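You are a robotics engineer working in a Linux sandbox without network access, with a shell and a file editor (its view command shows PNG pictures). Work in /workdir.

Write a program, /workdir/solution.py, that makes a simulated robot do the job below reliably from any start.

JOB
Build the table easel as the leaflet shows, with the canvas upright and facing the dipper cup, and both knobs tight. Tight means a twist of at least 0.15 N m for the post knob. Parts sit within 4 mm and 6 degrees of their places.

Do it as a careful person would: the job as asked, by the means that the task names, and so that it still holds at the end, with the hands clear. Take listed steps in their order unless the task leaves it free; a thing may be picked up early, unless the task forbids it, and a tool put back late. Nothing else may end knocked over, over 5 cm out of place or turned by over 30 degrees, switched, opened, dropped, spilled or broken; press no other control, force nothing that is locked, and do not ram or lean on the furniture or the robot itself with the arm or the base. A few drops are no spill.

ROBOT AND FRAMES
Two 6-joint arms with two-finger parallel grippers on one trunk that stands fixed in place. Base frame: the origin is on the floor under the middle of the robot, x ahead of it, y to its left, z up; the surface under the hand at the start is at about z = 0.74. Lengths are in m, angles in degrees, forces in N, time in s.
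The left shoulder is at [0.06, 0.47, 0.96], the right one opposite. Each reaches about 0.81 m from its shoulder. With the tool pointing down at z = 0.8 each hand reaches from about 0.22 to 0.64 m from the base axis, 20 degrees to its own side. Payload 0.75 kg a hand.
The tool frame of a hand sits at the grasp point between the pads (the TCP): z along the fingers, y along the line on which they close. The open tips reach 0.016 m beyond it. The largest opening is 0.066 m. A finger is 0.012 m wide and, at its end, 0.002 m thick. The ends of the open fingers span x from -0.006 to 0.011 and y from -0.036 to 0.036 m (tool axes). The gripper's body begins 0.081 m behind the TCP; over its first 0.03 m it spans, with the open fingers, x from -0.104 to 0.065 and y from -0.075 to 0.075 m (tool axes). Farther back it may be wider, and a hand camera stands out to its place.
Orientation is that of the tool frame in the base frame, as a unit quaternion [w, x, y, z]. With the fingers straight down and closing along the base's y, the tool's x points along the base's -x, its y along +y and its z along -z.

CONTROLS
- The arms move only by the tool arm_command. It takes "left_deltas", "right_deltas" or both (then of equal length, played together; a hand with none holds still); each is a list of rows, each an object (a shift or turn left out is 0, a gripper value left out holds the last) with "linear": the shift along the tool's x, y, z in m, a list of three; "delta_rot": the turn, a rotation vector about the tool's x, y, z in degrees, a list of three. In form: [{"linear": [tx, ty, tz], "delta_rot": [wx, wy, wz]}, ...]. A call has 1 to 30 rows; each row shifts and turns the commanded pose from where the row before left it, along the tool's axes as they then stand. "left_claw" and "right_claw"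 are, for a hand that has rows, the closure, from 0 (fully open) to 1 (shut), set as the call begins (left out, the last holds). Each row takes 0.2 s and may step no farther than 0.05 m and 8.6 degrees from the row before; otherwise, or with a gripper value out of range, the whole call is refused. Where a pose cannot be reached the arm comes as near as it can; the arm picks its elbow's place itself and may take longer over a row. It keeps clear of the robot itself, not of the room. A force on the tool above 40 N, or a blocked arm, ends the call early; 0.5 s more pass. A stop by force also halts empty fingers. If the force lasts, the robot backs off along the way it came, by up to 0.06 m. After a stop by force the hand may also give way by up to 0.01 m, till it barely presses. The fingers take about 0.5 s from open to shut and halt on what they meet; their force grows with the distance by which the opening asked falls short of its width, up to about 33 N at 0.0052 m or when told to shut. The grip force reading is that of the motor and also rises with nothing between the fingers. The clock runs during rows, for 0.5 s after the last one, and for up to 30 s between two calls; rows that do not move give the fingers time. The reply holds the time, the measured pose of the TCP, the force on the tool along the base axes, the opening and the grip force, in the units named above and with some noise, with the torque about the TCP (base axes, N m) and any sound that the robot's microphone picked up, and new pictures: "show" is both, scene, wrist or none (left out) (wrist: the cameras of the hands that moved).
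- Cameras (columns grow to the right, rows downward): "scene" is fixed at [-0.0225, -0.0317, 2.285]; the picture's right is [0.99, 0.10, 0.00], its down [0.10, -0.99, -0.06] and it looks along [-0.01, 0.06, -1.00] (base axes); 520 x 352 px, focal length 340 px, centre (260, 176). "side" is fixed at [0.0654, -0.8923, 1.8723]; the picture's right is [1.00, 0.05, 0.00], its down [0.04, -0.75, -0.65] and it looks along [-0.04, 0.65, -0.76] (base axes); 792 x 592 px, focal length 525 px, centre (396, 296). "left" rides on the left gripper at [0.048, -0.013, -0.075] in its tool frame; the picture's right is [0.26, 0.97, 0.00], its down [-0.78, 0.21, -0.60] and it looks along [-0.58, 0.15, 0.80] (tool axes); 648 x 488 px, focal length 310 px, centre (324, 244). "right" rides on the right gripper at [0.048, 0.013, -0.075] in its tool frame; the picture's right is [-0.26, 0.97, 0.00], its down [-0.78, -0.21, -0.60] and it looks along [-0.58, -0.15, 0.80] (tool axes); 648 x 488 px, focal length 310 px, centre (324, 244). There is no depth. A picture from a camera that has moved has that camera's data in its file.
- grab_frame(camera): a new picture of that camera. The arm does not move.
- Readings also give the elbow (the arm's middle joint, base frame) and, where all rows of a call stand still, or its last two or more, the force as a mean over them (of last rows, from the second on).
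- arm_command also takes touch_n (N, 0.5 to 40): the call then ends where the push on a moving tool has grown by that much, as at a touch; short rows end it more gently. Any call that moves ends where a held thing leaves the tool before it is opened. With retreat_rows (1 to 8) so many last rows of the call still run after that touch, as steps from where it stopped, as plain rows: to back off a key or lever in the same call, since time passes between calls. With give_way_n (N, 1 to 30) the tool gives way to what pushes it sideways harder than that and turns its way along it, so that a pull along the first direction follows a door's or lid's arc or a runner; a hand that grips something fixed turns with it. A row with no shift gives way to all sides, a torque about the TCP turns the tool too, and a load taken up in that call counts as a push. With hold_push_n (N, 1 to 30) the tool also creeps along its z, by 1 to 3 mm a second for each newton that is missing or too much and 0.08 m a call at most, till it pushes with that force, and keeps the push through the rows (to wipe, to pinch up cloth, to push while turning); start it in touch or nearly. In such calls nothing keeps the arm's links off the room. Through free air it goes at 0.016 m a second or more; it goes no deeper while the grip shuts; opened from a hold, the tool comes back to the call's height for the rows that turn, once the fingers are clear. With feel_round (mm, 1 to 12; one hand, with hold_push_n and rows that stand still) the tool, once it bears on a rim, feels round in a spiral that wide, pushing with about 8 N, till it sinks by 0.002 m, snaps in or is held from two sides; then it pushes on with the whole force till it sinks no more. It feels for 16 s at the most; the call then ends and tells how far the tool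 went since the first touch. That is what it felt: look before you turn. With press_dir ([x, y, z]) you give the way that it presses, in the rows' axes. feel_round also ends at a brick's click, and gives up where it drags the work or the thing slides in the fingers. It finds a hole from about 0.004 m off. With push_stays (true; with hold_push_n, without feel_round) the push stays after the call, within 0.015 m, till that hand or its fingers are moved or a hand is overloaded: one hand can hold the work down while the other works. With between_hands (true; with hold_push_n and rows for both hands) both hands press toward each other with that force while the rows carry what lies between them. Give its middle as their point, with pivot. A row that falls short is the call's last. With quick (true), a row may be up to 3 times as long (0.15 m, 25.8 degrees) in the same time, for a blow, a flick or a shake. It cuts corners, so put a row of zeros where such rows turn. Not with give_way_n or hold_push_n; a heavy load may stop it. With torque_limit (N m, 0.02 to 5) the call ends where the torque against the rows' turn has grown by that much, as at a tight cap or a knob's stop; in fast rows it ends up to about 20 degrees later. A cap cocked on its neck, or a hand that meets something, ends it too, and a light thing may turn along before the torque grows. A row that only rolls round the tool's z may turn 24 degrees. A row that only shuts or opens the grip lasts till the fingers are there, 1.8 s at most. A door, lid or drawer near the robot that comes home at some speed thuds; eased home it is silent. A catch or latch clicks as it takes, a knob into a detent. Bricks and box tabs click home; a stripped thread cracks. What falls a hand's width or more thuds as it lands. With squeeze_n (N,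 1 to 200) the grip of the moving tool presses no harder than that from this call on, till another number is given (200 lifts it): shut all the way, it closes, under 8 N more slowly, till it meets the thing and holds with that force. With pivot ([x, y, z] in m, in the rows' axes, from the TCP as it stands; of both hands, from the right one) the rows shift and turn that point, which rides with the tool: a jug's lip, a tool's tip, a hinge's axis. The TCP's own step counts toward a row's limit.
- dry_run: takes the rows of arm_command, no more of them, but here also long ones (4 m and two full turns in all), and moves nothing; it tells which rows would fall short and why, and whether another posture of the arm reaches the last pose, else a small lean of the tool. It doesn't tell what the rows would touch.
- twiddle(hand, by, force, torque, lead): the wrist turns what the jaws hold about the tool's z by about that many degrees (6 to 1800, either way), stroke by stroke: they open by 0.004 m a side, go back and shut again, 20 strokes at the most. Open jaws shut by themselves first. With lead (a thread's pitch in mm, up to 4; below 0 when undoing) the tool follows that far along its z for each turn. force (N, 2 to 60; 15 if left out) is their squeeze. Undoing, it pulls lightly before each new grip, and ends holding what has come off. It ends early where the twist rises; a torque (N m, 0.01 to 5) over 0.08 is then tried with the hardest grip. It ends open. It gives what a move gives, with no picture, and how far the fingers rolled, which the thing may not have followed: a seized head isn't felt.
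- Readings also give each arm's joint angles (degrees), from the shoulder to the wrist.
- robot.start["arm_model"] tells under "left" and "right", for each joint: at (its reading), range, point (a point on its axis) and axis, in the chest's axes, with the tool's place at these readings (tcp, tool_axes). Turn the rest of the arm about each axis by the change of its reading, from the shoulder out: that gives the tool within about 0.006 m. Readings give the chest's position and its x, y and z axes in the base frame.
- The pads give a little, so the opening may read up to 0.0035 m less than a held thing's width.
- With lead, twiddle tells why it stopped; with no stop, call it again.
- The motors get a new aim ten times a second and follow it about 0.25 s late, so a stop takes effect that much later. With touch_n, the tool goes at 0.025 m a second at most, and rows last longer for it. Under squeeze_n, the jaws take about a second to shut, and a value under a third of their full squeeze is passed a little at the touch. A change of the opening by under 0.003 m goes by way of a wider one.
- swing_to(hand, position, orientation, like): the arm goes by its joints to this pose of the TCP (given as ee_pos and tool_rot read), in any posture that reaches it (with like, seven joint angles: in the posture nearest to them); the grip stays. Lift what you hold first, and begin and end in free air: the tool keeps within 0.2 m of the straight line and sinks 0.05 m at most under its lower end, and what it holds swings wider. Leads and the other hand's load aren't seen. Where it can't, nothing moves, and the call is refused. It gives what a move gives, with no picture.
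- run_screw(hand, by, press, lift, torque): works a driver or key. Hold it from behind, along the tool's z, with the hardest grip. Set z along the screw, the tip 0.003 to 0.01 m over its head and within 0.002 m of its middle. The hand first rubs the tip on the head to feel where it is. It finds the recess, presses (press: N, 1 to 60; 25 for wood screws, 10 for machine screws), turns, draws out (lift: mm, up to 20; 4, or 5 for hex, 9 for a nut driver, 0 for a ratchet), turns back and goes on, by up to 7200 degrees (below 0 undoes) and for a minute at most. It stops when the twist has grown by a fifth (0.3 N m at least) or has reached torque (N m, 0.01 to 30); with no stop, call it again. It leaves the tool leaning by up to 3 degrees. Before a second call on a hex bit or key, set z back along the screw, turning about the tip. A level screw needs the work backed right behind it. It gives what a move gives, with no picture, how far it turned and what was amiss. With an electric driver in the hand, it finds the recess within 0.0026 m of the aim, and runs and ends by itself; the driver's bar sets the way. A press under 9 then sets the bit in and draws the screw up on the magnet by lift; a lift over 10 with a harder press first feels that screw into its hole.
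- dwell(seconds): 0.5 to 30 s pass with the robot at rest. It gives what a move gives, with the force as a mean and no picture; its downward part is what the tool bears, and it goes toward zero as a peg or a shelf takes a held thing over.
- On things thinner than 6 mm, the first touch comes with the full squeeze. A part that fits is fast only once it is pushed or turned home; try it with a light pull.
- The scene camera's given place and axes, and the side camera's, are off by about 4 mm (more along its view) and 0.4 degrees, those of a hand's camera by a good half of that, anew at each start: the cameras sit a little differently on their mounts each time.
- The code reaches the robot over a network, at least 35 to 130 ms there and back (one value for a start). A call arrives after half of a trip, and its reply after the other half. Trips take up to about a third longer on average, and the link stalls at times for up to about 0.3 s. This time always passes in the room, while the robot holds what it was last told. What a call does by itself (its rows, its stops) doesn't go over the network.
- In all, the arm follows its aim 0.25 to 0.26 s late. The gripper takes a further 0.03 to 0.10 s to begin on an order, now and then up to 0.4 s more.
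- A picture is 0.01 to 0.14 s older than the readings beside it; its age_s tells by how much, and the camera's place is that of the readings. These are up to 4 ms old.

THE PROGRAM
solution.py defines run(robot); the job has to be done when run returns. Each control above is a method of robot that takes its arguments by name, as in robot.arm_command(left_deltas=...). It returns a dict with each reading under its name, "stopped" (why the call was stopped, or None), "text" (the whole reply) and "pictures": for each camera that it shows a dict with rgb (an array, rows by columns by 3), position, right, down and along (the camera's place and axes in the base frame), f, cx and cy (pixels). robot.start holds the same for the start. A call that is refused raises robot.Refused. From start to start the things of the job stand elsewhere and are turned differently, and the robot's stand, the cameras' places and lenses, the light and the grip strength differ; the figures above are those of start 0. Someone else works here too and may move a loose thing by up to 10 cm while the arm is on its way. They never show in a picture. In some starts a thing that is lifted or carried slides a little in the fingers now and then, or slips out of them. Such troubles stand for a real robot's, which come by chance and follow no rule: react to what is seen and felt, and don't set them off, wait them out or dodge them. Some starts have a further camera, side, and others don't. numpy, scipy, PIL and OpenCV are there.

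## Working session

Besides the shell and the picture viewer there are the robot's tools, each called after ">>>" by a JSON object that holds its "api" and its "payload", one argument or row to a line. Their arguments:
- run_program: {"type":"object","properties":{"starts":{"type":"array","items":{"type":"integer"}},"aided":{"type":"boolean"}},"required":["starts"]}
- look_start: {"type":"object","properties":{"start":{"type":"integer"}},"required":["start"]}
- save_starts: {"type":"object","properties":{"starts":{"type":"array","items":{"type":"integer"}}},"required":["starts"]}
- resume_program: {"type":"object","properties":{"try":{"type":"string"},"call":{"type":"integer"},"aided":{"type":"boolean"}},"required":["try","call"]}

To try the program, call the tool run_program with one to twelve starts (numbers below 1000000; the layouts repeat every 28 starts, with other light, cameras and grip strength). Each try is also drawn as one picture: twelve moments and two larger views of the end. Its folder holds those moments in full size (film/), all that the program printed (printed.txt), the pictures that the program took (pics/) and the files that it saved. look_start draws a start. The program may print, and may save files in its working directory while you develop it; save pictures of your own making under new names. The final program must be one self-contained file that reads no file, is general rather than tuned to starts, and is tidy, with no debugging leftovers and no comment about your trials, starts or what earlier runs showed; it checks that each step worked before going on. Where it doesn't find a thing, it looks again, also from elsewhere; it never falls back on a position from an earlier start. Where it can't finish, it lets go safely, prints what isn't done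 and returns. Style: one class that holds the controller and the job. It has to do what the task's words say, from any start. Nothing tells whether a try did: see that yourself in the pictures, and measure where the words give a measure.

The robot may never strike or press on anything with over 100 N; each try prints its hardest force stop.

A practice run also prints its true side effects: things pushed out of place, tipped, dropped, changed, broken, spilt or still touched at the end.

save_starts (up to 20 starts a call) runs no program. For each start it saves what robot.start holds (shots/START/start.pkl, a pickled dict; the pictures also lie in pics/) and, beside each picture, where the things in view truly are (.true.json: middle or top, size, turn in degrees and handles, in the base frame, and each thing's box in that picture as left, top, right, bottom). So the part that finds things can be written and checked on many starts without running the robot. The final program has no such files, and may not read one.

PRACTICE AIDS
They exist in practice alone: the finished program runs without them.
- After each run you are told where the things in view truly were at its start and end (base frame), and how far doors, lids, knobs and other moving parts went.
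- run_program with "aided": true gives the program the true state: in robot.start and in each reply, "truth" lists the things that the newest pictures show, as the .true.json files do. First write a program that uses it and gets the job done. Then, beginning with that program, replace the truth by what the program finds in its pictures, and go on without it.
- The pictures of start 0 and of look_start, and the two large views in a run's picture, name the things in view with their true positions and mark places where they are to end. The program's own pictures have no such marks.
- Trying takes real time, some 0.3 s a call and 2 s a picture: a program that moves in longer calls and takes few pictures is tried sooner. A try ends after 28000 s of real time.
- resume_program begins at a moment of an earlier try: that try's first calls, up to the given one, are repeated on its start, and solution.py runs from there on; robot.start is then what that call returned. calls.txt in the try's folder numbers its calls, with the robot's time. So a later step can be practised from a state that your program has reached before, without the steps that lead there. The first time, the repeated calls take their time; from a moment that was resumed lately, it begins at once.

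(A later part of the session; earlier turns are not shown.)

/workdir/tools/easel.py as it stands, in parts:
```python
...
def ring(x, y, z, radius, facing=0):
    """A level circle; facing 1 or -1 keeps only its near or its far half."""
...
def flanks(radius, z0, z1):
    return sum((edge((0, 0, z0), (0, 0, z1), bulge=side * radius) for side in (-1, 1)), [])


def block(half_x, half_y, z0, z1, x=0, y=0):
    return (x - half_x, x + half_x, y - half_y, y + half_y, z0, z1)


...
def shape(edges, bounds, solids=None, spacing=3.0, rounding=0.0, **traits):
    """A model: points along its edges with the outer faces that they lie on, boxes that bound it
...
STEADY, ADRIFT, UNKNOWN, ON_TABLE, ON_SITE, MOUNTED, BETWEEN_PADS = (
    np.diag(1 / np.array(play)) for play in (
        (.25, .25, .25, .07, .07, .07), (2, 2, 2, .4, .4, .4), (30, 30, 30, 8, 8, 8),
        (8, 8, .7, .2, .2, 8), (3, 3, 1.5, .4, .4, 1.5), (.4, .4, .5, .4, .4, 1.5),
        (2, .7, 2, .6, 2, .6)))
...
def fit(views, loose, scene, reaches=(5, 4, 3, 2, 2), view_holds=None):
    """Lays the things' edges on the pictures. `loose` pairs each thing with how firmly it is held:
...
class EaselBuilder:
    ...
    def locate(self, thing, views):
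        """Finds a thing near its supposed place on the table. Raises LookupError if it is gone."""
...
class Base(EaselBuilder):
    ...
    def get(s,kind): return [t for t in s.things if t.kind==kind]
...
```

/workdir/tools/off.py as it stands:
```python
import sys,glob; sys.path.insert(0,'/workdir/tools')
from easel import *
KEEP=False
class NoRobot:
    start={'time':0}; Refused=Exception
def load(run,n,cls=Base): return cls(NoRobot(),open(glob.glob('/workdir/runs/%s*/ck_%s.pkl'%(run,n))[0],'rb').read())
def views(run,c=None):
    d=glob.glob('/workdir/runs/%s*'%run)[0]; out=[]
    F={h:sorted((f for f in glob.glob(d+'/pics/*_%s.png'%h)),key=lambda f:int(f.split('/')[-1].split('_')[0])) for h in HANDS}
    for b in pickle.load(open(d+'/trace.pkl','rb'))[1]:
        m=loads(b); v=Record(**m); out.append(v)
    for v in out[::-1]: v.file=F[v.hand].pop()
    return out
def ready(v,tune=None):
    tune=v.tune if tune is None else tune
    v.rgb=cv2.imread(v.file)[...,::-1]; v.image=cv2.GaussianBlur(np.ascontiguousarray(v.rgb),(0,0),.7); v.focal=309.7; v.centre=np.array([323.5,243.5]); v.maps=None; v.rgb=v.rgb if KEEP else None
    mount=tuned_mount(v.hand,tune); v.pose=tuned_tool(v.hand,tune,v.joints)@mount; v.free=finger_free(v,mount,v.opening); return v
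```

```bash
cd /workdir; ls runs | tail -20; cut -c1-190 runs/034_start13/printed.txt | sed -n 1,400p | grep -v "drag lag" | head -330
```

```text
033_start26
033_start27
033_start3
033_start7
034_start0
034_start1
034_start10
034_start13
034_start14
034_start2
034_start3
034_start4
034_start5
034_start7
034_start8
034_start9
035_start13
035_start41
035_start69
035_start97
[14 22s] calib 2 med 0.3 max 0.3 [0.2 0.3]
[85 182s] calib 16 med 1.0 max 1.6 [1.4 1. ]
[85 182s] find holder [543. 229. 739.] 119 m 0.26 s 0.68 err 5/0
[85 182s] find canvas [ 459. -259.  747.] -73 m 0.56 s 0.84 err 6/1
[85 182s] find ledge [265. 268. 740.] -53 m 0.56 s 0.85 err 3/0
[85 182s] find rail [223.  11. 740.] 86 m 0.72 s 0.98 err 3/0
[85 182s] find clamp [ 314. -228.  742.] 73 m 0.66 s 0.91 err 5/1
[85 182s] find collar [378. 239. 740.] 64 m 0.72 s 0.95 err 3/0
[85 182s] find collar [331. 409. 740.] 1 m 0.57 s 0.93 err 3/1
[85 182s] find cup [324.  25. 741.] 4 m 0.53 s 0.80 err 4/5
[85 182s] find leaflet [ 686. -151.  740.] -87 m 0.25 s 0.70 err 8/1
[85 182s] find knob [318.  98. 740.] 3 m 0.62 s 0.94 err 4/7
[85 182s] find knob [ 196. -256.  739.] 1 m 0.20 s 0.62 err 2/1
[85 182s] CK surveyed cpu 213
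[85 182s] site [340.   0.] -90.0
[85 182s] CK prepare cpu 214
[85 182s] take ledge left cost 61 tilt 0 [265. 268. 740.] [300. 275.]
[89 220s]   locate ledge [ 0.6 -1.1  0.   0.1] sup 0.96/123 err 4/0
[92 227s]   settled in 1 [-0.6  0.5  0.2]
[93 230s]   grip 47.6 32.9 [ 0.1  0.4 -0.2 -0.1  0.  -0.1]
[103 252s]   locate ledge [0.3 1.4 0.  0.3] sup 0.96/124 err 4/1
[103 252s] CK prepare cpu 219
[103 252s] take rail right cost 104 tilt 0 [223.  11. 740.] [ 425. -350.]
[110 273s]   locate rail [ 0.2 -1.3 -0.4 -0.2] sup 0.88/51 err 3/0
[116 287s]   settled in 4 [ 0.2  0.6 -0.7]
[117 289s]   grip 23.3 32.8 [-0.1  1.5 -1.7  0.1 -0.  -0.1]
[129 318s]   locate rail [-0.8 -2.6 -0.  -0.5] sup 0.79/52 err 7/1
[129 318s] CK prepare cpu 226
[129 318s] take knob left cost 29 tilt 0 [318.  98. 740.] [275. 150.]
[136 335s]   locate knob [-0.3 -0.  -0.  -2.8] sup 0.93/51 err 4/5
[139 342s]   settled in 1 [-0.4  0.2  0.4]
[140 345s]   grip 24.7 33.1 [-0.8  1.8 -1.9  0.4  0.  -0.1]
[148 364s]   locate knob [ 0.6 -0.9  0.3  4.7] sup 0.80/51 err 5/5
[148 364s] CK prepare cpu 228
[148 364s] take knob right cost 42 tilt -45 [ 196. -256.  739.] [ 275. -175.]
[158 387s]   locate knob [-3.3 -1.1  0.  -5.2] sup 0.79/56 err 5/6
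[161 396s]   settled in 1 [-0.3  0.5  1.5]
[162 398s]   grip 24.4 32.5 [ 0.   0.9  1.3 -0.1  0.2 -0.1]
[171 420s]   locate knob [ 1.8  0.7 -0.1 -8.9] sup 0.89/55 err 5/1
[171 420s] CK prepare cpu 230
[171 420s] take cup left cost 26 tilt 0 [324.  25. 741.] [300. 200.]
[180 443s]   locate cup [ 0.2 -1.  -0.   3.7] sup 0.68/48 err 5/1
[183 450s]   settled in 1 [ 0.1  0.8 -0.6]
[184 453s]   grip 36.7 33.2 [ 0.2  1.7 -1.3  0.6 -0.2 -0.3]
[193 474s]   locate cup [-0.1 -1.5  0.1 -1. ] sup 0.65/48 err 4/3
[193 474s] CK prepare cpu 235
[193 474s] take foot left cost -80 tilt 10 [460.  -5. 740.] final
[198 489s]   locate foot [ 0.2 -0.4  0.1 -0.1] sup 0.77/88 err 4/0
[202 499s]   settled in 2 [-0.2  0.1  0.7]
[203 502s]   grip 35.5 33.0 [-0.5 -0.2 -0.   0.1  0.1  0.2]
[211 529s]   locate foot [ 0.2  0.8 -0.3 -0.6] sup 0.94/110 err 5/0
[211 529s] calib 17 med 1.1 max 1.6 [1.  1.3]
[211 529s] CK prepare cpu 239
[211 529s] take foot right cost -147 tilt 0 [367.  15. 740.] final
[220 551s]   locate foot [-0.6  0.   0.3  0.1] sup 0.86/99 err 4/0
[223 558s]   settled in 1 [ 0.3 -0.   0.5]
[224 561s]   grip 35.8 33.1 [ 0.2 -0.  -0.2  0.2  0.2 -0.1]
[233 582s]   locate foot [ 0.5  1.3  0.  -0.9] sup 0.86/140 err 4/1
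[233 582s] calib 18 med 1.1 max 1.6 [1.3 0.9]
[233 582s] CK prepare cpu 243
[233 582s] CK step post cpu 243
[233 582s] take post left cost 0 tilt 55 [561. 199. 746.] final
[243 603s]   locate post [-0.2  2.  -0.2  0.8] sup 0.93/60 err 6/1
[247 613s]   settled in 2 [ 0.3 -0.4 -0.2]
[248 616s]   grip 12.8 32.8 [ 1.  -0.7  0.  -0.2 -0.1 -0.2]
[260 642s]   foot -0.3 -0.8 0.3 0.2 -0.3 0.0 | foot 0.87/89 post 0.84/38 
[260 642s]   hold [-0.1 -0.3  0.2  0.3 -0.2  0.2] 2
[263 649s]   foot -0.0 -0.1 -0.5 -0.1 0.1 0.1 | foot 0.88/92 post 0.88/44 
[263 649s]   hold [-0.  -0.1  0.6 -0.3 -0.  -0. ] 2
[270 666s]   settled in 7 [ 0.5 -1.  -0.2  0.5 -1.  -0.2]
[272 670s]   foot -0.2 -0.2 0.1 -0.0 -0.0 0.1 | foot 0.86/93 post 0.89/37 
[272 670s]   hold [-0.4  1.   0.2  0.8  0.4  0.1] 2
[272 670s]   h 19.7 [ 1.2 -0.8  7.6  1.2 -0.8  7.6]
[274 676s]   foot -0.7 -0.4 -0.7 0.0 0.0 -0.1 | foot 0.84/90 post 0.89/42 
[274 676s]   hold [ 0.2 -0.4 -0.2  0.  -0.1  0.1] 2
[280 691s]   settled in 6 [-0.5  0.3  0.1 -0.5  0.3  0.1]
[282 695s]   foot -0.2 -0.1 0.4 -0.0 0.0 -0.1 | foot 0.85/95 post 0.83/25 
[282 695s]   hold [ 0.1  0.2  0.  -0.1 -0.1 -0. ] 2
[282 695s]   h 19.7 [0.7 0.1 2.9 0.7 0.1 2.9]
[284 701s]   foot -0.3 0.7 0.2 0.1 0.3 -0.1 | foot 0.83/118 post 0.80/22 
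[284 701s]   hold [-0.  -0.1 -0.   0.1  0.  -0.1] 2
[284 701s]   h 0.0 [-0.1  0.1  0.8 -0.1  0.1  0.8]
[287 710s]   foot 0.1 0.0 -0.5 0.0 -0.2 -0.0 | foot 0.89/125 post 0.86/76 SEAT 0.3 0.1 0.1 -0.0 -0.0 1.0
[287 710s] calib 20 med 1.1 max 1.7 [1.6 1.4]
[287 710s] CK step post cpu 256
[287 710s] take post left cost 0 tilt 55 [527. 260. 745.] final
[297 736s]   locate post [0.3 4.  0.3 1.6] sup 0.88/60 err 8/0
[302 750s]   settled in 3 [-0.2 -0.2 -0.2]
[303 753s]   grip 13.2 33.2 [ 0.5 -0.9 -0.1  0.1  0.  -0.1]
[315 782s]   foot -0.1 0.3 -0.6 0.2 -0.3 -0.2 | foot 0.88/184 post 0.82/12 post 0.90/55 
[315 782s]   hold [-0.2 -1.9 -0.1 -0.1 -0.2  0.1] 2
[318 790s]   foot 0.7 0.5 0.4 0.1 0.1 -0.2 | foot 0.86/199 post 0.76/10 post 0.87/57 
[318 790s]   hold [-0.  -0.7  1.5  0.   0.1 -0.1] 2
[321 800s]   settled in 3 [ 0.3 -0.2 -0.5  0.3 -0.2 -0.5]
[323 804s]   foot 0.0 0.2 -0.3 0.1 0.0 0.0 | foot 0.88/202 post 0.75/9 post 0.55/74 
[323 804s]   hold [-0.9  2.6  0.1  2.   0.8 -0.2] 2
[323 804s]   h 19.7 [ 0.6 -1.7  8.1  0.6 -1.7  8.1]
[325 810s]   foot -0.7 -0.3 -0.2 -0.1 0.0 0.1 | foot 0.86/197 post 0.77/10 post 0.86/57 
[325 810s]   hold [ 0.4  1.6  0.4  1.9 -0.3  0.3] 2
[332 828s]   settled in 7 [1.6 0.1 1.5 1.6 0.1 1.5]
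[334 831s]   foot 0.1 0.3 0.3 0.1 0.1 0.1 | foot 0.88/199 post 0.78/10 post 0.85/60 
[334 831s]   hold [ 0.1  1.7  0.1  1.8 -0.2  0. ] 2
[334 831s]   h 19.7 [ 3.9 -1.   9.1  3.9 -1.   9.1]
[336 836s]   foot -0.4 -0.3 0.2 -0.1 -0.1 -0.1 | foot 0.88/191 post 0.81/11 post 0.86/54 
[336 836s]   hold [ 0.   0.   0.1  0.1 -0.   0. ] 2
[337 840s]   settled in 1 [-0.5 -0.3 -0.4 -0.5 -0.3 -0.4]
[339 844s]   foot -0.0 0.1 -0.4 -0.2 -0.1 -0.0 | foot 0.88/192 post 0.78/10 post 0.83/63 
[339 844s]   hold [-0.4  1.7 -0.8  1.7  0.4 -0. ] 2
[339 844s]   h 19.7 [-0.3 -0.9  7.2 -0.3 -0.9  7.2]
[341 849s]   foot 0.2 -0.1 0.1 0.2 0.1 0.0 | foot 0.88/187 post 0.81/11 post 0.89/53 
[341 849s]   hold [ 0.2  0.5  1.   0.2 -0.2 -0. ] 2
[347 864s]   settled in 6 [ 0.2  0.2 -0.   0.2  0.2 -0. ]
[349 867s]   foot -0.2 -0.0 0.3 0.0 0.0 -0.0 | foot 0.88/192 post 0.80/11 post 0.83/58 
[349 867s]   hold [ 0.1  1.4  0.2  1.2 -0.1  0.1] 2
[349 867s]   h 19.7 [ 4.2 -2.7  9.3  4.2 -2.7  9.3]
[351 872s]   foot 0.1 -0.1 -0.3 -0.0 0.1 0.0 | foot 0.87/187 post 0.82/11 post 0.88/53 
[351 872s]   hold [ 0.1 -0.2 -0.   0.  -0.  -0. ] 2
[353 878s]   settled in 2 [ 0.5 -0.   0.   0.5 -0.   0. ]
[355 882s]   foot -0.2 0.3 0.1 0.0 -0.0 0.1 | foot 0.87/190 post 0.81/11 post 0.86/57 
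[355 882s]   hold [ 0.   0.9  0.   0.8 -0.1  0. ] 2
[355 882s]   h 19.7 [ 4.1 -1.6  9.1  4.1 -1.6  9.1]
[357 887s]   foot 0.3 -0.2 -0.2 -0.0 -0.0 0.0 | foot 0.86/186 post 0.82/11 post 0.88/53 
[357 887s]   hold [ 0.1 -0.1  0.1  0.  -0.  -0. ] 2
[360 895s]   settled in 3 [-0.3 -0.3  0.7 -0.3 -0.3  0.7]
[362 899s]   foot -0.1 -0.0 0.2 -0.0 -0.0 -0.1 | foot 0.87/185 post 0.81/12 post 0.86/58 
[362 899s]   hold [ 0.   0.7  0.   0.7 -0.  -0. ] 2
[362 899s]   h 19.7 [ 4.1 -4.4  9.3  4.1 -4.4  9.3]
[364 904s]   foot 0.4 -0.1 -0.3 -0.0 0.1 0.1 | foot 0.85/182 post 0.80/12 post 0.87/54 
[364 904s]   hold [ 0.  -0.2  0.1  0.1  0.   0. ] 2
[368 915s]   settled in 4 [-0.2  0.2  0.3 -0.2  0.2  0.3]
[370 918s]   foot -0.5 -0.1 0.5 0.2 0.2 -0.0 | foot 0.83/208 post 0.82/10 post 0.83/55 
[370 918s]   hold [ 0.1  0.5 -0.4  0.1 -0.2  0. ] 2
[370 918s]   h 19.7 [ 0.3  0.3 -2.   0.3  0.3 -2. ]
[372 924s]   foot -0.2 0.1 -0.0 -0.0 0.1 0.1 | foot 0.79/226 post 0.77/8 post 0.84/63 
[372 924s]   hold [-0.1  0.6  0.3  0.2  0.1 -0. ] 2
[372 924s]   h 0.0 [0.4 0.1 0.2 0.4 0.1 0.2]
[375 933s]   foot 0.1 -0.2 -0.3 -0.2 -0.1 0.1 | foot 0.82/238 post 0.85/36 post 0.86/113 SEAT -0.0 -0.0 0.2 -0.0 0.2 1.2
[375 933s] calib 22 med 1.1 max 1.8 [0.8 1.2]
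[375 933s] CK step collar cpu 285
[375 933s] take collar left cost 21 tilt 48 [331. 409. 740.] final
[386 959s]   locate collar [0. 0. 0. 0.] sup 0.00/79 err 4/1
Looking again: the collar is not where it was.
[398 985s] find collar [399. 402. 740.] 1 m 0.53 s 0.85 err 3/1
[398 985s] CK step collar cpu 288
[398 985s] take collar left cost 10 tilt 52 [399. 402. 740.] final
[402 997s]   locate collar [-0.   2.4 -0.8  0.1] sup 0.89/68 err 1/1
[407 1009s]   settled in 3 [ 0.7 -0.3  0. ]
[408 1011s]   grip 24.8 32.9 [ 2.9 -1.1  0.1 -0.1 -0.2 -0.2]
[417 1032s]   foot 1.8 1.3 -0.1 -0.0 -0.1 -0.2 | foot 0.86/125 post 0.73/63 post 0.81/118 collar 0.60/116 
[417 1032s]   hold [-0.6  0.9 -0.3 -2.9 -0.6 -0.1] 2
[420 1040s]   foot -0.3 0.6 0.2 -0.0 0.1 -0.0 | foot 0.88/125 post 0.69/63 post 0.87/59 collar 0.64/115 
[420 1040s]   hold [-0.1  0.3 -0.   0.1 -0.2  0.2] 2
[421 1044s]   settled in 1 [-0.3  0.2  0.9 -0.3  0.2  0.9]
[423 1048s]   foot 0.8 -0.7 -0.2 -0.1 -0.1 0.0 | foot 0.88/125 post 0.69/63 post 0.73/30 collar 0.59/116 
[423 1048s]   hold [ 0.8  0.3  0.   0.1 -0.   0.1] 2
[423 1048s]   h 150.3 [ 1.6 -1.1  6.7  1.6 -1.1  6.7]
[425 1054s]   foot -0.5 0.4 0.3 0.0 0.0 -0.1 | foot 0.86/125 post 0.68/64 post 0.83/71 collar 0.61/115 
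[425 1054s]   hold [-0.8 -0.3 -0.  -0.1  0.1 -0.1] 2
[431 1070s]   settled in 6 [-0.4  0.3  0.2 -0.4  0.3  0.2]
[433 1074s]   foot -0.1 -0.8 -1.2 -0.1 0.1 0.2 | foot 0.87/125 post 0.67/64 post 0.78/33 collar 0.62/117 
[433 1074s]   hold [ 0.9  0.1 -0.   0.  -0.   0.1] 2
[433 1074s]   h 150.3 [1.5 0.1 8.1 1.5 0.1 8.1]
[435 1080s]   foot 0.1 0.5 1.4 0.1 -0.1 -0.2 | foot 0.84/125 post 0.69/64 post 0.85/57 collar 0.63/117 
[435 1080s]   hold [-0.8 -0.2  0.  -0.1  0.1 -0.2] 2
[437 1086s]   settled in 2 [-0.3 -0.1 -0.1 -0.3 -0.1 -0.1]
[439 1090s]   foot 0.2 0.0 -1.1 -0.1 -0.0 0.1 | foot 0.87/125 post 0.66/64 post 0.73/35 collar 0.64/116 
[439 1090s]   hold [ 0.8  0.3  0.   0.  -0.   0.1] 2
[439 1090s]   h 150.3 [ 0.9 -2.9  8.3  0.9 -2.9  8.3]
[441 1095s]   foot -0.3 0.0 1.0 0.1 0.1 -0.1 | foot 0.86/125 post 0.65/64 post 0.89/65 collar 0.62/115 
[441 1095s]   hold [-0.8 -0.3  0.  -0.   0.1 -0. ] 2
[448 1112s]   settled in 7 [-0.4  0.9 -0.7 -0.4  0.9 -0.7]
[450 1116s]   foot -0.0 0.2 -0.9 0.0 -0.1 0.0 | foot 0.87/125 post 0.65/64 post 0.79/29 collar 0.68/115 
[450 1116s]   hold [ 0.7  0.4  0.   0.  -0.1  0.2] 2
[450 1116s]   h 150.3 [ 2.5 -0.9  0.4  2.5 -0.9  0.4]
[451 1121s]   h 125.0 [ 3.8 -1.5  5.7  3.8 -1.5  5.7]
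[453 1125s]   foot -0.2 -0.3 1.3 0.0 0.1 0.0 | foot 0.86/125 post 0.64/64 post 0.85/67 collar 0.55/88 
[453 1125s]   hold [-0.8 -0.7  0.6 -0.3  0.3 -0. ] 2
[454 1129s]   settled in 1 [ 0.3 -0.   0.8  0.3 -0.   0.8]
[456 1133s]   foot 0.2 -0.9 -0.8 0.0 -0.1 0.1 | foot 0.87/125 post 0.64/64 post 0.78/29 collar 0.58/88 
[456 1133s]   hold [ 0.7 -0.7  0.1  0.3 -0.1  0.1] 2
[456 1133s]   h 150.3 [ 3.  -0.3  0.4  3.  -0.3  0.4]
[457 1137s]   h 125.0 [2.3 1.  0.8 2.3 1.  0.8]
[458 1140s]   h 99.7 [ 2.6  1.3 -0.3  2.6  1.3 -0.3]
[459 1143s]   h 74.4 [3.4 1.7 1.2 3.4 1.7 1.2]
[460 1146s]   h 49.1 [2.8 1.9 0.9 2.8 1.9 0.9]
[461 1148s]   h 23.8 [ 3.2 -0.2  1.4  3.2 -0.2  1.4]
[463 1152s]   foot -0.4 -0.4 0.0 0.0 0.1 -0.0 | foot 0.85/141 post 0.65/64 post 0.77/80 collar 0.68/58 
[463 1152s]   hold [-0.1  0.4  0.7  3.   0.3 -0.1] 2
[463 1152s]   h 0.0 [ 4.6 -0.3  0.7  4.6 -0.3  0.7]
[466 1162s]   foot -0.2 0.4 0.3 0.0 0.1 0.1 | foot 0.88/165 post 0.65/64 post 0.83/114 collar 0.83/84 SEAT 0.2 0.4 -0.1 -0.1 0.0 0.5
[466 1162s] calib 24 med 1.2 max 2.0 [1.  1.5]
[466 1162s] CK step collar cpu 313
[466 1162s] take collar left cost 35 tilt 48 [378. 239. 740.] final
[474 1185s]   locate collar [-3.   1.6 -0.9 -0.3] sup 0.96/72 err 6/0
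[477 1192s]   settled in 1 [0.7 0.3 0.3]
[478 1195s]   grip 25.1 32.5 [ 2.3 -0.1 -0.2 -0.3 -0.3  0.3]
[487 1219s]   foot 0.4 0.1 0.3 -0.1 -0.1 -0.1 | foot 0.82/83 post 0.73/118 post 0.62/54 collar 0.77/34 collar 0.54/111 
[487 1219s]   hold [-2.8  0.2 -1.5  0.6 -7.2 -0.2] 2
[490 1227s]   foot 0.4 1.3 -0.8 0.1 -0.1 -0.1 | foot 0.84/82 post 0.68/62 post 0.59/54 collar 0.79/33 collar 0.59/115 
[490 1227s]   hold [-0.2 -0.1  0.1  0.1  0.1  0.2] 2
[497 1244s]   settled in 7 [ 0.2  0.5 -0.2  0.2  0.5 -0.2]
[499 1248s]   foot 0.2 -0.8 -0.2 0.1 0.1 0.2 | foot 0.86/81 post 0.75/30 post 0.63/54 collar 0.80/33 collar 0.45/90 
[499 1248s]   hold [-0.3 -0.   0.1 -0.2 -0.1  0. ] 2
[499 1248s]   h 150.3 [ 3.5 -0.1  0.4  3.5 -0.1  0.4]
[500 1252s]   h 125.0 [ 4.2 -2.4 18.1  4.2 -2.4 18.1]
[502 1257s]   foot -0.4 1.4 -0.1 -0.1 0.0 -0.4 | foot 0.83/82 post 0.73/87 post 0.59/54 collar 0.80/33 collar 0.62/115 
[502 1257s]   hold [ 0.7 -0.8  0.3  0.1  0.4 -0.2] 2
[509 1275s]   settled in 7 [0.6 0.2 0.9 0.6 0.2 0.9]
[511 1279s]   foot -0.6 1.1 2.3 -0.0 -0.1 0.0 | foot 0.82/81 post 0.67/35 post 0.63/54 collar 0.79/33 collar 0.54/115 
[511 1279s]   hold [ 0.7  0.8  0.   0.  -0.1  0.1] 2
[511 1279s]   h 150.3 [-0.4  0.1 -3.6 -0.4  0.1 -3.6]
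[512 1284s]   h 125.0 [ 0.5 -0.7  6.2  0.5 -0.7  6.2]
[514 1288s]   foot 1.2 0.7 -2.4 0.0 0.2 -0.0 | foot 0.84/82 post 0.79/103 post 0.61/54 collar 0.81/42 collar 0.84/114 
[514 1288s]   hold [ 0.8  0.1  1.6 -0.1  1.  -0. ] 2
[518 1299s]   settled in 4 [ 0.   0.1 -0.4  0.   0.1 -0.4]
[520 1303s]   foot -0.2 1.0 0.9 -0.0 -0.1 -0.0 | foot 0.85/81 post 0.61/32 post 0.65/54 collar 0.78/33 collar 0.83/114 
[520 1303s]   hold [-0.3 -0.8  0.  -0.1  0.1  0.1] 2
[520 1303s]   h 150.3 [-0.5  0.1 -0.8 -0.5  0.1 -0.8]
[521 1307s]   h 125.0 [-0.5 -1.9 -0.1 -0.5 -1.9 -0.1]
[522 1310s]   h 99.7 [-0.2 -1.1  0.4 -0.2 -1.1  0.4]
[523 1312s]   h 74.4 [ 0.6 -1.3  1.7  0.6 -1.3  1.7]
[524 1315s]   h 49.1 [ 0.3  1.  -1.3  0.3  1.  -1.3]
[525 1318s]   h 23.8 [ 0.6 -0.8  3.8  0.6 -0.8  3.8]
[527 1322s]   foot 1.8 -0.9 -1.1 0.0 0.1 0.6 | foot 0.73/120 post 0.64/77 post 0.69/55 collar 0.76/33 collar 0.78/53 
[527 1322s]   hold [ 0.3  0.8  0.2 -0.4 -0.5 -0.1] 2
[527 1322s]   h 0.0 [ 0.7 -0.4  1.8  0.7 -0.4  1.8]
[530 1331s]   foot -0.4 -3.8 1.0 0.0 0.0 0.1 | foot 0.88/146 post 0.75/112 post 0.66/59 collar 0.78/84 SEAT -0.2 0.1 -0.0 0.1 -0.1 0.3
[530 1331s] calib 26 med 1.2 max 2.1 [0.6 1.9]
[530 1331s] CK step ledge cpu 335
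[530 1331s] take ledge left cost 27 tilt 16 [300. 276. 740.] final
[539 1355s]   locate ledge [ 0.1  1.7 -0.1  0. ] sup 0.96/118 err 2/1
[542 1363s]   settled in 1 [-0.2 -0.4  0.8]
[543 1365s]   grip 47.7 33.3 [ 0.1 -0.4  0.5  0.1 -0.3 -0. ]
[554 1393s]   foot 0.5 0.8 -0.0 -0.2 -0.1 -0.1 | foot 0.69/40 post 0.81/50 post 0.70/55 collar 0.87/54 ledge 0.91/182 
[554 1393s]   hold [-0.   0.  -0.6 -0.1  0.3  0.2] 2
[557 1402s]   foot -0.2 -0.2 -0.1 0.1 0.0 -0.0 | foot 0.70/41 post 0.83/26 post 0.67/16 collar 0.83/61 ledge 0.91/234 
[557 1402s]   hold [ 0.1  0.  -0.   0.1 -0.  -0. ] 2
[560 1411s]   settled in 3 [ 0.4 -0.3  0.7  0.1 -0.3  0.3]
[562 1415s]   foot -0.2 -0.1 0.6 -0.1 -0.0 -0.1 | foot 0.70/42 post 0.89/49 post 0.62/13 collar 0.89/59 ledge 0.87/238 
[562 1415s]   hold [ 0.  -0.   0.1 -0.  -0.1  0. ] 2
[562 1415s]   h 124.3 [-0.1 -0.5 -0.9  0.5 -0.5 -1.5]
[563 1420s]   h 99.1 [-0.4 -0.5 -1.  -0.5 -0.5 -1.4]
[564 1423s]   h 74.0 [-0.9  0.7 -2.3 -1.   0.7 -3.8]
[565 1425s]   h 48.8 [-0.2  0.5  0.9  0.1  0.5 -0.2]
[566 1428s]   h 23.7 [-0.1 -0.2 -0.5 -0.3 -0.2 -1.2]
[568 1432s]   foot -0.4 -0.1 -0.8 -0.0 -0.1 0.0 | foot 0.83/28 post 0.77/79 post 0.73/8 collar 0.00/0 ledge 0.88/175 
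[568 1432s]   hold [ 0.2  0.  -0.2  0.  -0.2 -0.1] 2
[568 1432s]   h 0.0 [ 0.4 -0.1  0.1  0.6 -0.1  0.6]
[571 1445s]   foot -0.6 -0.0 1.0 -0.1 0.2 -0.1 | foot 0.90/27 post 0.69/138 post 0.72/56 ledge 0.91/229 SEAT 0.0 0.3 0.0 -0.1 0.1 0.3
[571 1445s] CK step canvas cpu 353
[571 1445s] take canvas right cost 17 tilt -20 [ 459. -259.  747.] final
[580 1465s]   locate canvas [-0.6 -1.  -1.1  0.2] sup 0.67/40 err 7/0
[583 1472s]   settled in 1 [ 0.7 -0.4 -0.3]
[584 1474s]   grip 14.9 32.8 [ 0.7 -0.5 -0.7  0.1  0.   0. ]
[592 1491s]   foot 0.0 0.2 -0.1 -0.1 0.1 0.3 | foot 0.91/99 post 0.59/4 post 0.82/62 ledge 0.90/184 canvas 0.65/37 
[592 1491s]   hold [ 1.  -0.1 -0.8 -0.1 -0.7 -0.2] 2
[595 1503s]   foot 0.2 -0.0 -0.9 -0.1 -0.1 -0.0 | foot 0.91/107 post 0.61/3 post 0.78/60 ledge 0.88/138 canvas 0.90/67 
[595 1503s]   hold [-1.   0.4  0.9  0.2  0.7  0.2] 2
[602 1521s]   settled in 7 [ 0.4 -0.5  0.4  0.6 -0.5  0.1]
[604 1525s]   foot 0.0 0.1 0.1 -0.0 0.1 -0.1 | foot 0.91/107 post 0.59/3 post 0.76/61 ledge 0.85/137 canvas 0.84/51 
[604 1525s]   hold [ 0.8  0.  -0.5  0.1 -0.2 -0.2] 2
[604 1525s]   h 0.0 [ 0.7 -0.9 -0.8  0.5 -0.9 -0.5]
[607 1537s]   foot 0.1 0.3 1.1 -0.1 -0.1 0.1 | foot 0.88/118 post 0.71/55 post 0.71/122 canvas 0.88/70 SEAT 0.0 0.2 -0.5 -0.3 0.1 0.2
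[607 1537s] calib 28 med 1.2 max 2.4 [2.4 2.4]
[607 1537s] CK step clamp cpu 364
[607 1537s] take clamp right cost 17 tilt 15 [ 314. -228.  742.] final
[615 1557s]   locate clamp [ 0.9  1.3 -0.4  0. ] sup 0.87/44 err 5/1
[619 1567s]   settled in 2 [ 0.5  0.8 -0.2]
[620 1569s]   grip 27.0 33.0 [ 1.4  1.1 -0.2  0.3 -0.3 -0.1]
   STOPPED 621 arm_command stopped in row 10 (right hand): the held thing left the tool; the commanded pose is now the measured one
Looking again: the clamp slipped out of the fingers.
[634 1598s] find clamp [ 310. -227.  740.] 71 m 0.64 s 0.91 err 5/1
[634 1598s] CK step clamp cpu 368
[634 1598s] take clamp right cost 23 tilt 15 [ 310. -227.  740.] final
[638 1611s]   locate clamp [-0.8  0.1 -0.1  0.1] sup 0.87/44 err 6/1
[641 1618s]   settled in 1 [-0.5 -0.7  1. ]
[642 1620s]   grip 27.4 32.7 [ 0.8 -0.1  0.7 -0.2 -0.1 -0.1]
[651 1642s]   foot 0.5 -0.8 -0.2 -0.1 -0.2 0.2 | foot 0.77/7 post 0.79/54 post 0.74/58 canvas 0.93/41 clamp 0.83/62 
[651 1642s]   hold [ 0.8  0.  -0.4 -0.1 -0.1 -0.1] 2
[654 1649s]   foot -0.1 0.4 0.9 0.0 0.1 0.1 | foot 0.87/13 post 0.93/26 post 0.77/31 canvas 0.87/41 clamp 0.93/72 
[654 1649s]   hold [ 1.2 -0.   0.2  0.   0.2  0. ] 2
[661 1667s]   settled in 7 [-0.1 -0.3 -1.3 -0.  -0.3 -1.2]
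[663 1671s]   foot 0.4 -0.4 -0.9 -0.1 -0.0 -0.1 | foot 0.86/13 post 0.84/21 post 0.70/30 canvas 0.91/41 clamp 0.93/89 
[663 1671s]   hold [ 0.3 -0.   0.1 -0.   0.  -0. ] 2
[663 1671s]   h 26.8 [ 0.1 -0.   1.8  1.4 -0.1  1.7]
[665 1678s]   foot 0.2 0.5 0.7 0.1 0.0 -0.1 | foot 0.88/15 post 0.81/41 post 0.70/101 canvas 0.85/15 clamp 0.90/84 
[665 1678s]   hold [ 0.4 -0.1  0.   0.1  0.1  0.1] 2
[665 1678s]   h 0.0 [-0.3  0.4 -0.5  0.4  0.4 -1.1]
[668 1688s]   foot -0.4 -0.7 0.1 -0.0 -0.2 0.1 | foot 0.85/12 post 0.83/42 post 0.75/107 clamp 0.90/91 SEAT -0.1 -0.0 -0.4 0.1 0.2 0.2
[668 1688s] CK step rail cpu 380
[668 1688s] take rail right cost 17 tilt 15 [ 423. -352.  740.] final
[675 1706s]   locate rail [-0.4  0.4 -0.3 -0. ] sup 0.96/51 err 7/1
[679 1715s]   settled in 2 [-0.6 -0.5 -0.8]
[680 1718s]   grip 22.9 33.2 [-0.1  0.1 -0.9  0.4 -0.2 -0. ]
[688 1736s]   foot -0.3 0.2 0.4 -0.1 -0.2 -0.0 | foot 0.79/8 post 0.84/60 post 0.84/63 clamp 0.88/73 rail 0.93/59 
[688 1736s]   hold [ 2.3 -0.1  0.3 -0.1  0.1  0.3] 2
[691 1744s]   foot 0.2 0.2 0.1 0.0 0.0 -0.0 | foot 0.81/9 post 0.79/59 post 0.86/61 clamp 0.86/74 rail 0.96/97 
[691 1744s]   hold [ 0.2 -0.   0.2 -0.  -0.1 -0. ] 2
[694 1753s]   settled in 3 [ 0.2 -0.5 -0.1  0.2 -0.5  0.1]
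[696 1757s]   foot 0.2 0.1 -0.1 0.0 0.0 -0.0 | foot 0.84/11 post 0.73/43 post 0.83/47 clamp 0.87/73 rail 0.97/112 
[696 1757s]   hold [-0.   0.  -0.2 -0.1  0.2  0.1] 2
[696 1757s]   h 16.0 [-0.5 -0.9 -1.6 -0.1 -0.9 -1.8]
[698 1763s]   foot -0.2 0.3 -0.2 -0.0 0.1 0.0 | foot 0.86/12 post 0.83/17 post 0.85/23 clamp 0.91/64 rail 0.82/116 
[698 1763s]   hold [ 0.   0.  -0.1  0.1  0.   0.1] 2
[698 1763s]   h 0.0 [ 0.8 -1.2  0.4  1.  -1.2 -0.4]
[701 1773s]   foot 0.2 -0.6 0.0 -0.2 0.0 -0.1 | foot 0.76/6 post 0.83/17 post 0.74/23 rail 0.86/137 SEAT 0.6 0.4 0.0 0.1 -0.2 -0.1
[701 1773s] CK step knob cpu 393
[701 1773s] take knob left cost 11 tilt 0 [275. 149. 740.] final
[710 1794s]   locate knob [-1.1  0.6  0.2  4.4] sup 0.78/53 err 4/1
[713 1802s]   settled in 1 [-0.4  0.5  0.4]
[714 1804s]   grip 24.8 33.0 [-1.   1.9 -1.   0.2 -0.  -0.1]
[723 1828s]   foot -0.9 -0.2 -1.1 -0.2 0.2 0.2 | foot 0.87/33 post 0.00/0 post 0.85/18 rail 0.81/77 knob 0.87/64 
[723 1828s]   hold [ 0.2 -1.2 -0.3  1.8  0.   0. ] 2
[726 1835s]   foot 0.5 -0.5 -0.1 -0.0 -0.1 -0.1 | foot 0.88/33 post 0.00/0 post 0.71/17 rail 0.86/72 knob 0.89/63 
[726 1835s]   hold [ 0.  -0.1 -0.2  0.2 -0.1  0. ] 2
[732 1850s]   settled in 6 [0.5 0.2 0.3 0.5 0.2 0.3]
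[734 1854s]   foot -0.3 0.3 0.0 -0.1 -0.0 0.1 | foot 0.89/30 post 0.00/0 post 0.74/10 rail 0.90/49 knob 0.83/63 
[734 1854s]   hold [ 0.   0.3  0.2  1.  -0.1 -0. ] 2
[734 1854s]   h 4.0 [ 0.2 -0.3  2.5  0.2 -0.3  2.5]
[751 1886s]   wind 300 0.08 24.8
[756 1899s]   settled in 2 [ 0.6 -0.5 -0.6]
[774 1932s]   wind 304 0.06 24.5
[782 1952s]   settled in 5 [-0.4 -0.2  1.3]
[800 1985s]   wind 300 0.08 24.4
[804 1996s]   settled in 1 [-0.1 -0.1 -0.4]
[822 2028s]   wind 292 0.10 24.3
[826 2039s]   settled in 1 [-0.2 -0.4  0.8]
[844 2071s]   wind 300 0.09 24.5
[850 2086s]   settled in 3 [0.3 0.7 0.3]
[868 2119s]   wind 298 0.09 24.4
```

```bash
cd /workdir; cut -c1-190 runs/034_start13/printed.txt | grep -v "drag lag" | sed -n 330,420p; cat /tmp/a7.py; grep -l feel_round exp/*.py runs/*/calls.txt 2>/dev/null | head; free -m
```

```text
[868 2119s]   wind 298 0.09 24.4
[874 2134s]   settled in 3 [ 0.1 -0.2  1.6]
[892 2167s]   wind 301 0.08 24.3
[902 2191s]   settled in 7 [-0.2  0.5 -2.9]
[919 2222s]   wind 106 0.26 24.5
[922 2228s]   foot 0.1 0.1 1.0 0.2 -0.1 -0.9 | foot 0.51/4 post 0.58/4 post 0.77/10 knob 0.86/112 SEAT -0.3 -0.3 0.5 0.1 -0.1 -0.1
[922 2228s] CK step knob cpu 407
[922 2228s] take knob right cost 12 tilt 0 [ 274. -173.  740.] final
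[931 2250s]   locate knob [0.6 0.4 0.1 1.6] sup 0.74/53 err 5/3
[934 2257s]   settled in 1 [-0.1  0.2  0.9]
[935 2259s]   grip 24.9 33.1 [ 0.3 -0.3  0.5  0.2  0.3 -0. ]
[945 2288s]   foot -0.5 0.2 -0.6 -0.0 0.1 0.5 | foot 0.63/30 post 0.79/12 post 0.62/6 knob 0.78/7 knob 0.84/61 
[945 2288s]   hold [-0.3  0.2 -1.   0.1 -1.4 -0. ] 2
[948 2295s]   foot 0.5 0.1 0.2 0.1 -0.1 -0.3 | foot 0.64/26 post 0.70/9 post 0.60/6 knob 0.78/7 knob 0.81/62 
[948 2295s]   hold [ 0.  -0.  -0.3 -0.2 -0.8 -0. ] 2
[955 2313s]   settled in 7 [0.8 0.6 2.9 0.8 0.6 2.9]
[957 2316s]   foot -0.2 -0.4 -0.4 -0.1 0.1 0.1 | foot 0.66/28 post 0.66/7 post 0.58/5 knob 0.71/5 knob 0.81/62 
[957 2316s]   hold [ 0.2 -0.  -0.   0.1 -1.6 -0. ] 2
[957 2316s]   h 4.0 [0.1 0.5 2.  0.1 0.5 2. ]
[974 2349s]   wind 304 0.06 24.9
[980 2364s]   settled in 3 [-0.4 -0.5  0.6]
[998 2397s]   wind 295 0.09 24.2
[1003 2410s]   settled in 2 [-0.  -0.2 -1.2]
[1021 2443s]   wind 297 0.09 24.2
[1025 2453s]   settled in 1 [-0.9 -0.2  0.1]
[1043 2486s]   wind 295 0.08 24.7
[1047 2497s]   settled in 1 [-0.  -0.5 -0.2]
[1065 2530s]   wind 300 0.07 24.5
[1069 2541s]   settled in 1 [ 0.4 -0.1  0.5]
[1087 2574s]   wind 292 0.09 24.5
[1092 2586s]   settled in 2 [-0.3 -0.9 -0.4]
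[1110 2619s]   wind 300 0.07 24.5
[1115 2632s]   settled in 2 [-0.3  0.4 -0.1]
[1136 2670s]   wind 81 0.25 24.3
[1139 2677s]   foot 0.7 0.3 0.2 0.0 -0.1 0.2 | foot 0.81/66 post 0.00/0 post 0.00/0 knob 0.81/110 SEAT 0.2 0.1 0.5 0.1 -0.0 0.1
[1139 2677s] calib 29 med 1.2 max 2.5 [2.4 1. ]
[1139 2677s] CK step cup cpu 423
[1139 2677s] take cup left cost 26 tilt 30 [301. 199. 740.] final
[1149 2702s]   locate cup [ 0.3  3.2 -0.3 -0.9] sup 0.40/58 err 3/4
[1154 2713s]   settled in 3 [ 0.5 -0.4 -0.2]
[1155 2716s]   grip 36.6 33.0 [ 2.5 -1.7 -0.5 -0.1 -0.4  0.1]
[1160 2733s]   foot 0.3 -0.3 0.3 0.3 -0.0 0.0 | foot 0.73/82 post 0.00/0 post 0.00/0 knob 0.00/0 cup 0.65/36 
[1160 2733s]   hold [ 2.2  0.5 -0.   0.1 -2.9 -0. ] 1
[1163 2740s]   foot -0.1 -0.3 -0.2 -0.3 -0.1 0.2 | foot 0.73/42 post 0.00/0 post 0.00/0 knob 0.00/0 cup 0.70/35 
[1163 2740s]   hold [-1.  -0.4  0.7  0.1  2.   0. ] 1
[1164 2743s]   settled in 1 [ 0.   0.5 -0.4  0.   0.5 -0.4]
[1166 2747s]   foot -0.3 -0.6 -0.0 -0.1 -0.1 -0.2 | foot 0.72/31 post 0.00/0 post 0.00/0 knob 0.00/0 cup 0.74/25 
[1166 2747s]   hold [-1.8 -0.1  0.8 -0.3  0.6 -0. ] 1
[1166 2747s]   h 0.3 [-0.6  0.4  2.2 -0.6  0.4  2.2]
[1168 2751s]   foot 0.4 0.2 -0.2 0.0 0.0 0.2 | foot 0.73/30 post 0.00/0 post 0.00/0 knob 0.00/0 cup 0.75/25 
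[1168 2751s]   hold [-0.5 -0.1  0.2  0.1 -0.3 -0. ] 1
[1168 2751s]   h 0.0 [-0.2  0.7  0.9 -0.2  0.7  0.9]
[1171 2759s]   foot -0.1 0.3 0.5 0.2 0.2 -0.2 | foot 0.79/72 post 0.00/0 post 0.46/2 cup 0.61/45 SEAT 0.2 0.5 0.7 -0.3 -0.1 -0.4
[1171 2759s] calib 30 med 1.2 max 2.5 [1.  1.6]
[1176 2772s] CK end cpu 437
real 6844 s cpu 437
from off import *
V=views('034_start13'); out=[]
for n,k in ((1149,1139),(180,171),(1163,1139)):
    c=load('034_start13',k); v=[ready(v) for v in V if v.n==n][0]; t=c.get('cup')[0]
    if n==1163: t.pose=[p for kk,p in v.things if kk=='cup'][0]; fit([v],[(t,ON_TABLE)],c.things)
    else:
        try: c.locate(t,[v])
        except LookupError: print('lost')
    p=project(v,apply(inv(v.pose)@t.pose,np.array([[0,0,14.]])))[0]*3; x,y=int(max(p[0]-270,0)),int(max(p[1]-270,0)); print(t.support,t.shown)
    out.append(draw(v,[t],c.things,3)[y:y+540,x:x+540])
cv2.imwrite('view/a.png',np.hstack(out))
               total        used        free      shared  buff/cache   available
Mem:            3987         344        3673          13         187        3642
Swap:              0           0           0
```

```bash
cd /workdir; cat tools/off.py tools/sets.py; cat > /tmp/a8.py <<'E'
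from off import *
import easel
V=views('034_start13')
VV={n:[ready(v) for v in V if v.n==n][0] for n in (1149,180,193,1163,1160,1166)}
def variant(bore,r,h,inner=True):
    edges = ring(0,0,h,r)+(ring(0,0,h,bore) if inner else [])
    edges += ring(0,0,0,r,1)+flanks(r,0,h)
    cores=[block(r*a,r*b,0,h) for a,b in ((.95,.26),(.7,.7),(.26,.95))]
    return shape(edges,[block(r*a,r*b,0,h) for a,b in ((1,.4),(.75,.75),(.4,1))],cores,period=15)
for name,S in [('17.5',variant(17.5,19,28)),('18.2',variant(18.2,19,28)),('none 19',variant(0,19,28,False)),('none 18.7',variant(0,18.7,28,False)),('none 18.7 27.5',variant(0,18.7,27.5,False)),('none 19 27.5',variant(0,19,27.5,False)),('none 18.4',variant(0,18.4,28,False)),('17.8 18.9',variant(17.8,18.9,28))]:
    r=[]
    for n,v in VV.items():
        c=load('034_start13',1139 if n>1000 else 171); t=c.get('cup')[0]; t.shape=S
        t.pose=[p for kk,p in v.things if kk=='cup'][0]; T=t.pose
        if n<1150:
            try: c.locate(t,[v])
            except LookupError: pass
        else: fit([v],[(t,ON_TABLE)],c.things)
        r.append('%.2f/%.0f %s'%(t.support,t.shown,(t.pose-T)[:3,3].round(1)))
    print(name,' '.join(r))
E
./py /tmp/a8.py
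```

```text
import sys,glob; sys.path.insert(0,'/workdir/tools')
from easel import *
KEEP=False
class NoRobot:
    start={'time':0}; Refused=Exception
def load(run,n,cls=Base): return cls(NoRobot(),open(glob.glob('/workdir/runs/%s*/ck_%s.pkl'%(run,n))[0],'rb').read())
def views(run,c=None):
    d=glob.glob('/workdir/runs/%s*'%run)[0]; out=[]
    F={h:sorted((f for f in glob.glob(d+'/pics/*_%s.png'%h)),key=lambda f:int(f.split('/')[-1].split('_')[0])) for h in HANDS}
    for b in pickle.load(open(d+'/trace.pkl','rb'))[1]:
        m=loads(b); v=Record(**m); out.append(v)
    for v in out[::-1]: v.file=F[v.hand].pop()
    return out
def ready(v,tune=None):
    tune=v.tune if tune is None else tune
    v.rgb=cv2.imread(v.file)[...,::-1]; v.image=cv2.GaussianBlur(np.ascontiguousarray(v.rgb),(0,0),.7); v.focal=309.7; v.centre=np.array([323.5,243.5]); v.maps=None; v.rgb=v.rgb if KEEP else None
    mount=tuned_mount(v.hand,tune); v.pose=tuned_tool(v.hand,tune,v.joints)@mount; v.free=finger_free(v,mount,v.opening); return v
from off import *
SETS={int(d.split('start')[1]):os.path.basename(d) for d in glob.glob('/workdir/runs/03[23]_*')}
def tr(s): return pickle.load(open('/workdir/runs/%s/truth.pkl'%SETS[s],'rb'))
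def tthings(s): return [new_thing(KIND[t['name']],tpose(t)) for t in tr(s) if t['name'] in KIND]
def tviews(s):
    T=pickle.load(open('/workdir/runs/%s/tune.pkl'%SETS[s],'rb')); return [ready(v,T[v.hand]) for v in views(SETS[s])]
17.5 0.41/58 [-2.6  2.  -0.3] 0.71/49 [ 0.3 -0.9  0. ] 0.58/54 [ 1.3 -0.8  0.1] 0.61/35 [ 0.1  0.3 -0. ] 0.48/35 [ 1.3  0.1 -0.1] 0.75/25 [-0.4  0.2  0.1]
18.2 0.74/52 [-2.3  1.8 -0.1] 0.79/49 [-0.  -1.1 -0.2] 0.67/49 [ 0.9 -0.9 -0. ] 0.64/35 [0.1 0.  0.2] 0.72/35 [ 1.6  0.1 -0.2] 0.73/24 [-0.3  0.3  0.1]
none 19 0.53/38 [-1.9  2.8 -0.4] 0.82/28 [ 0.3 -0.9 -0.3] 0.74/28 [ 1.3 -0.8 -0.3] 0.62/22 [ 0.4  0.6 -0.1] 0.78/22 [ 1.7  0.2 -0.3] 0.79/12 [ 0.   0.2 -0. ]
none 18.7 0.65/37 [-2.4  1.7 -0.1] 0.76/33 [-0.1 -0.8  0.2] 0.78/29 [ 0.9 -1.1 -0.4] 0.62/22 [-0.1  0.7  0.2] 0.68/25 [1. 0. 0.] 0.79/12 [-0.8  0.2  0.3]
none 18.7 27.5 0.71/38 [-1.8  2.6 -0.3] 0.77/34 [-0.2 -0.8 -0.3] 0.81/29 [ 0.9 -1.2 -0.1] 0.47/23 [ 0.  -0.3 -0.1] 0.77/23 [0.8 0.1 0.5] 0.87/13 [ 0.7  0.2 -0.4]
none 19 27.5 0.65/37 [-2.1  2.6 -0.4] 0.78/28 [ 0.3 -0.8 -0.1] 0.81/28 [ 1.3 -0.9 -0.2] 0.50/22 [ 0.6 -0.5 -0.4] 0.78/22 [1.4 0.2 0.2] 0.73/13 [ 1.1  0.2 -0.6]
none 18.4 0.71/38 [-2.2  1.7  0.3] 0.77/34 [-0.4 -1.  -0. ] 0.80/29 [ 0.7 -1.2  0.1] 0.41/23 [-0.1 -0.2 -0.2] 0.67/23 [ 0.3 -0.   0.3] 0.79/12 [-1.4  0.5  0.6]
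17.8 18.9 0.54/58 [-2.6  1.8 -0. ] 0.73/48 [ 0.2 -0.9  0.1] 0.67/49 [ 1.3 -0.9  0.1] 0.67/35 [0.2 0.3 0. ] 0.69/35 [ 1.2  0.  -0.1] 0.78/25 [-0.3  0.1  0.1]
```

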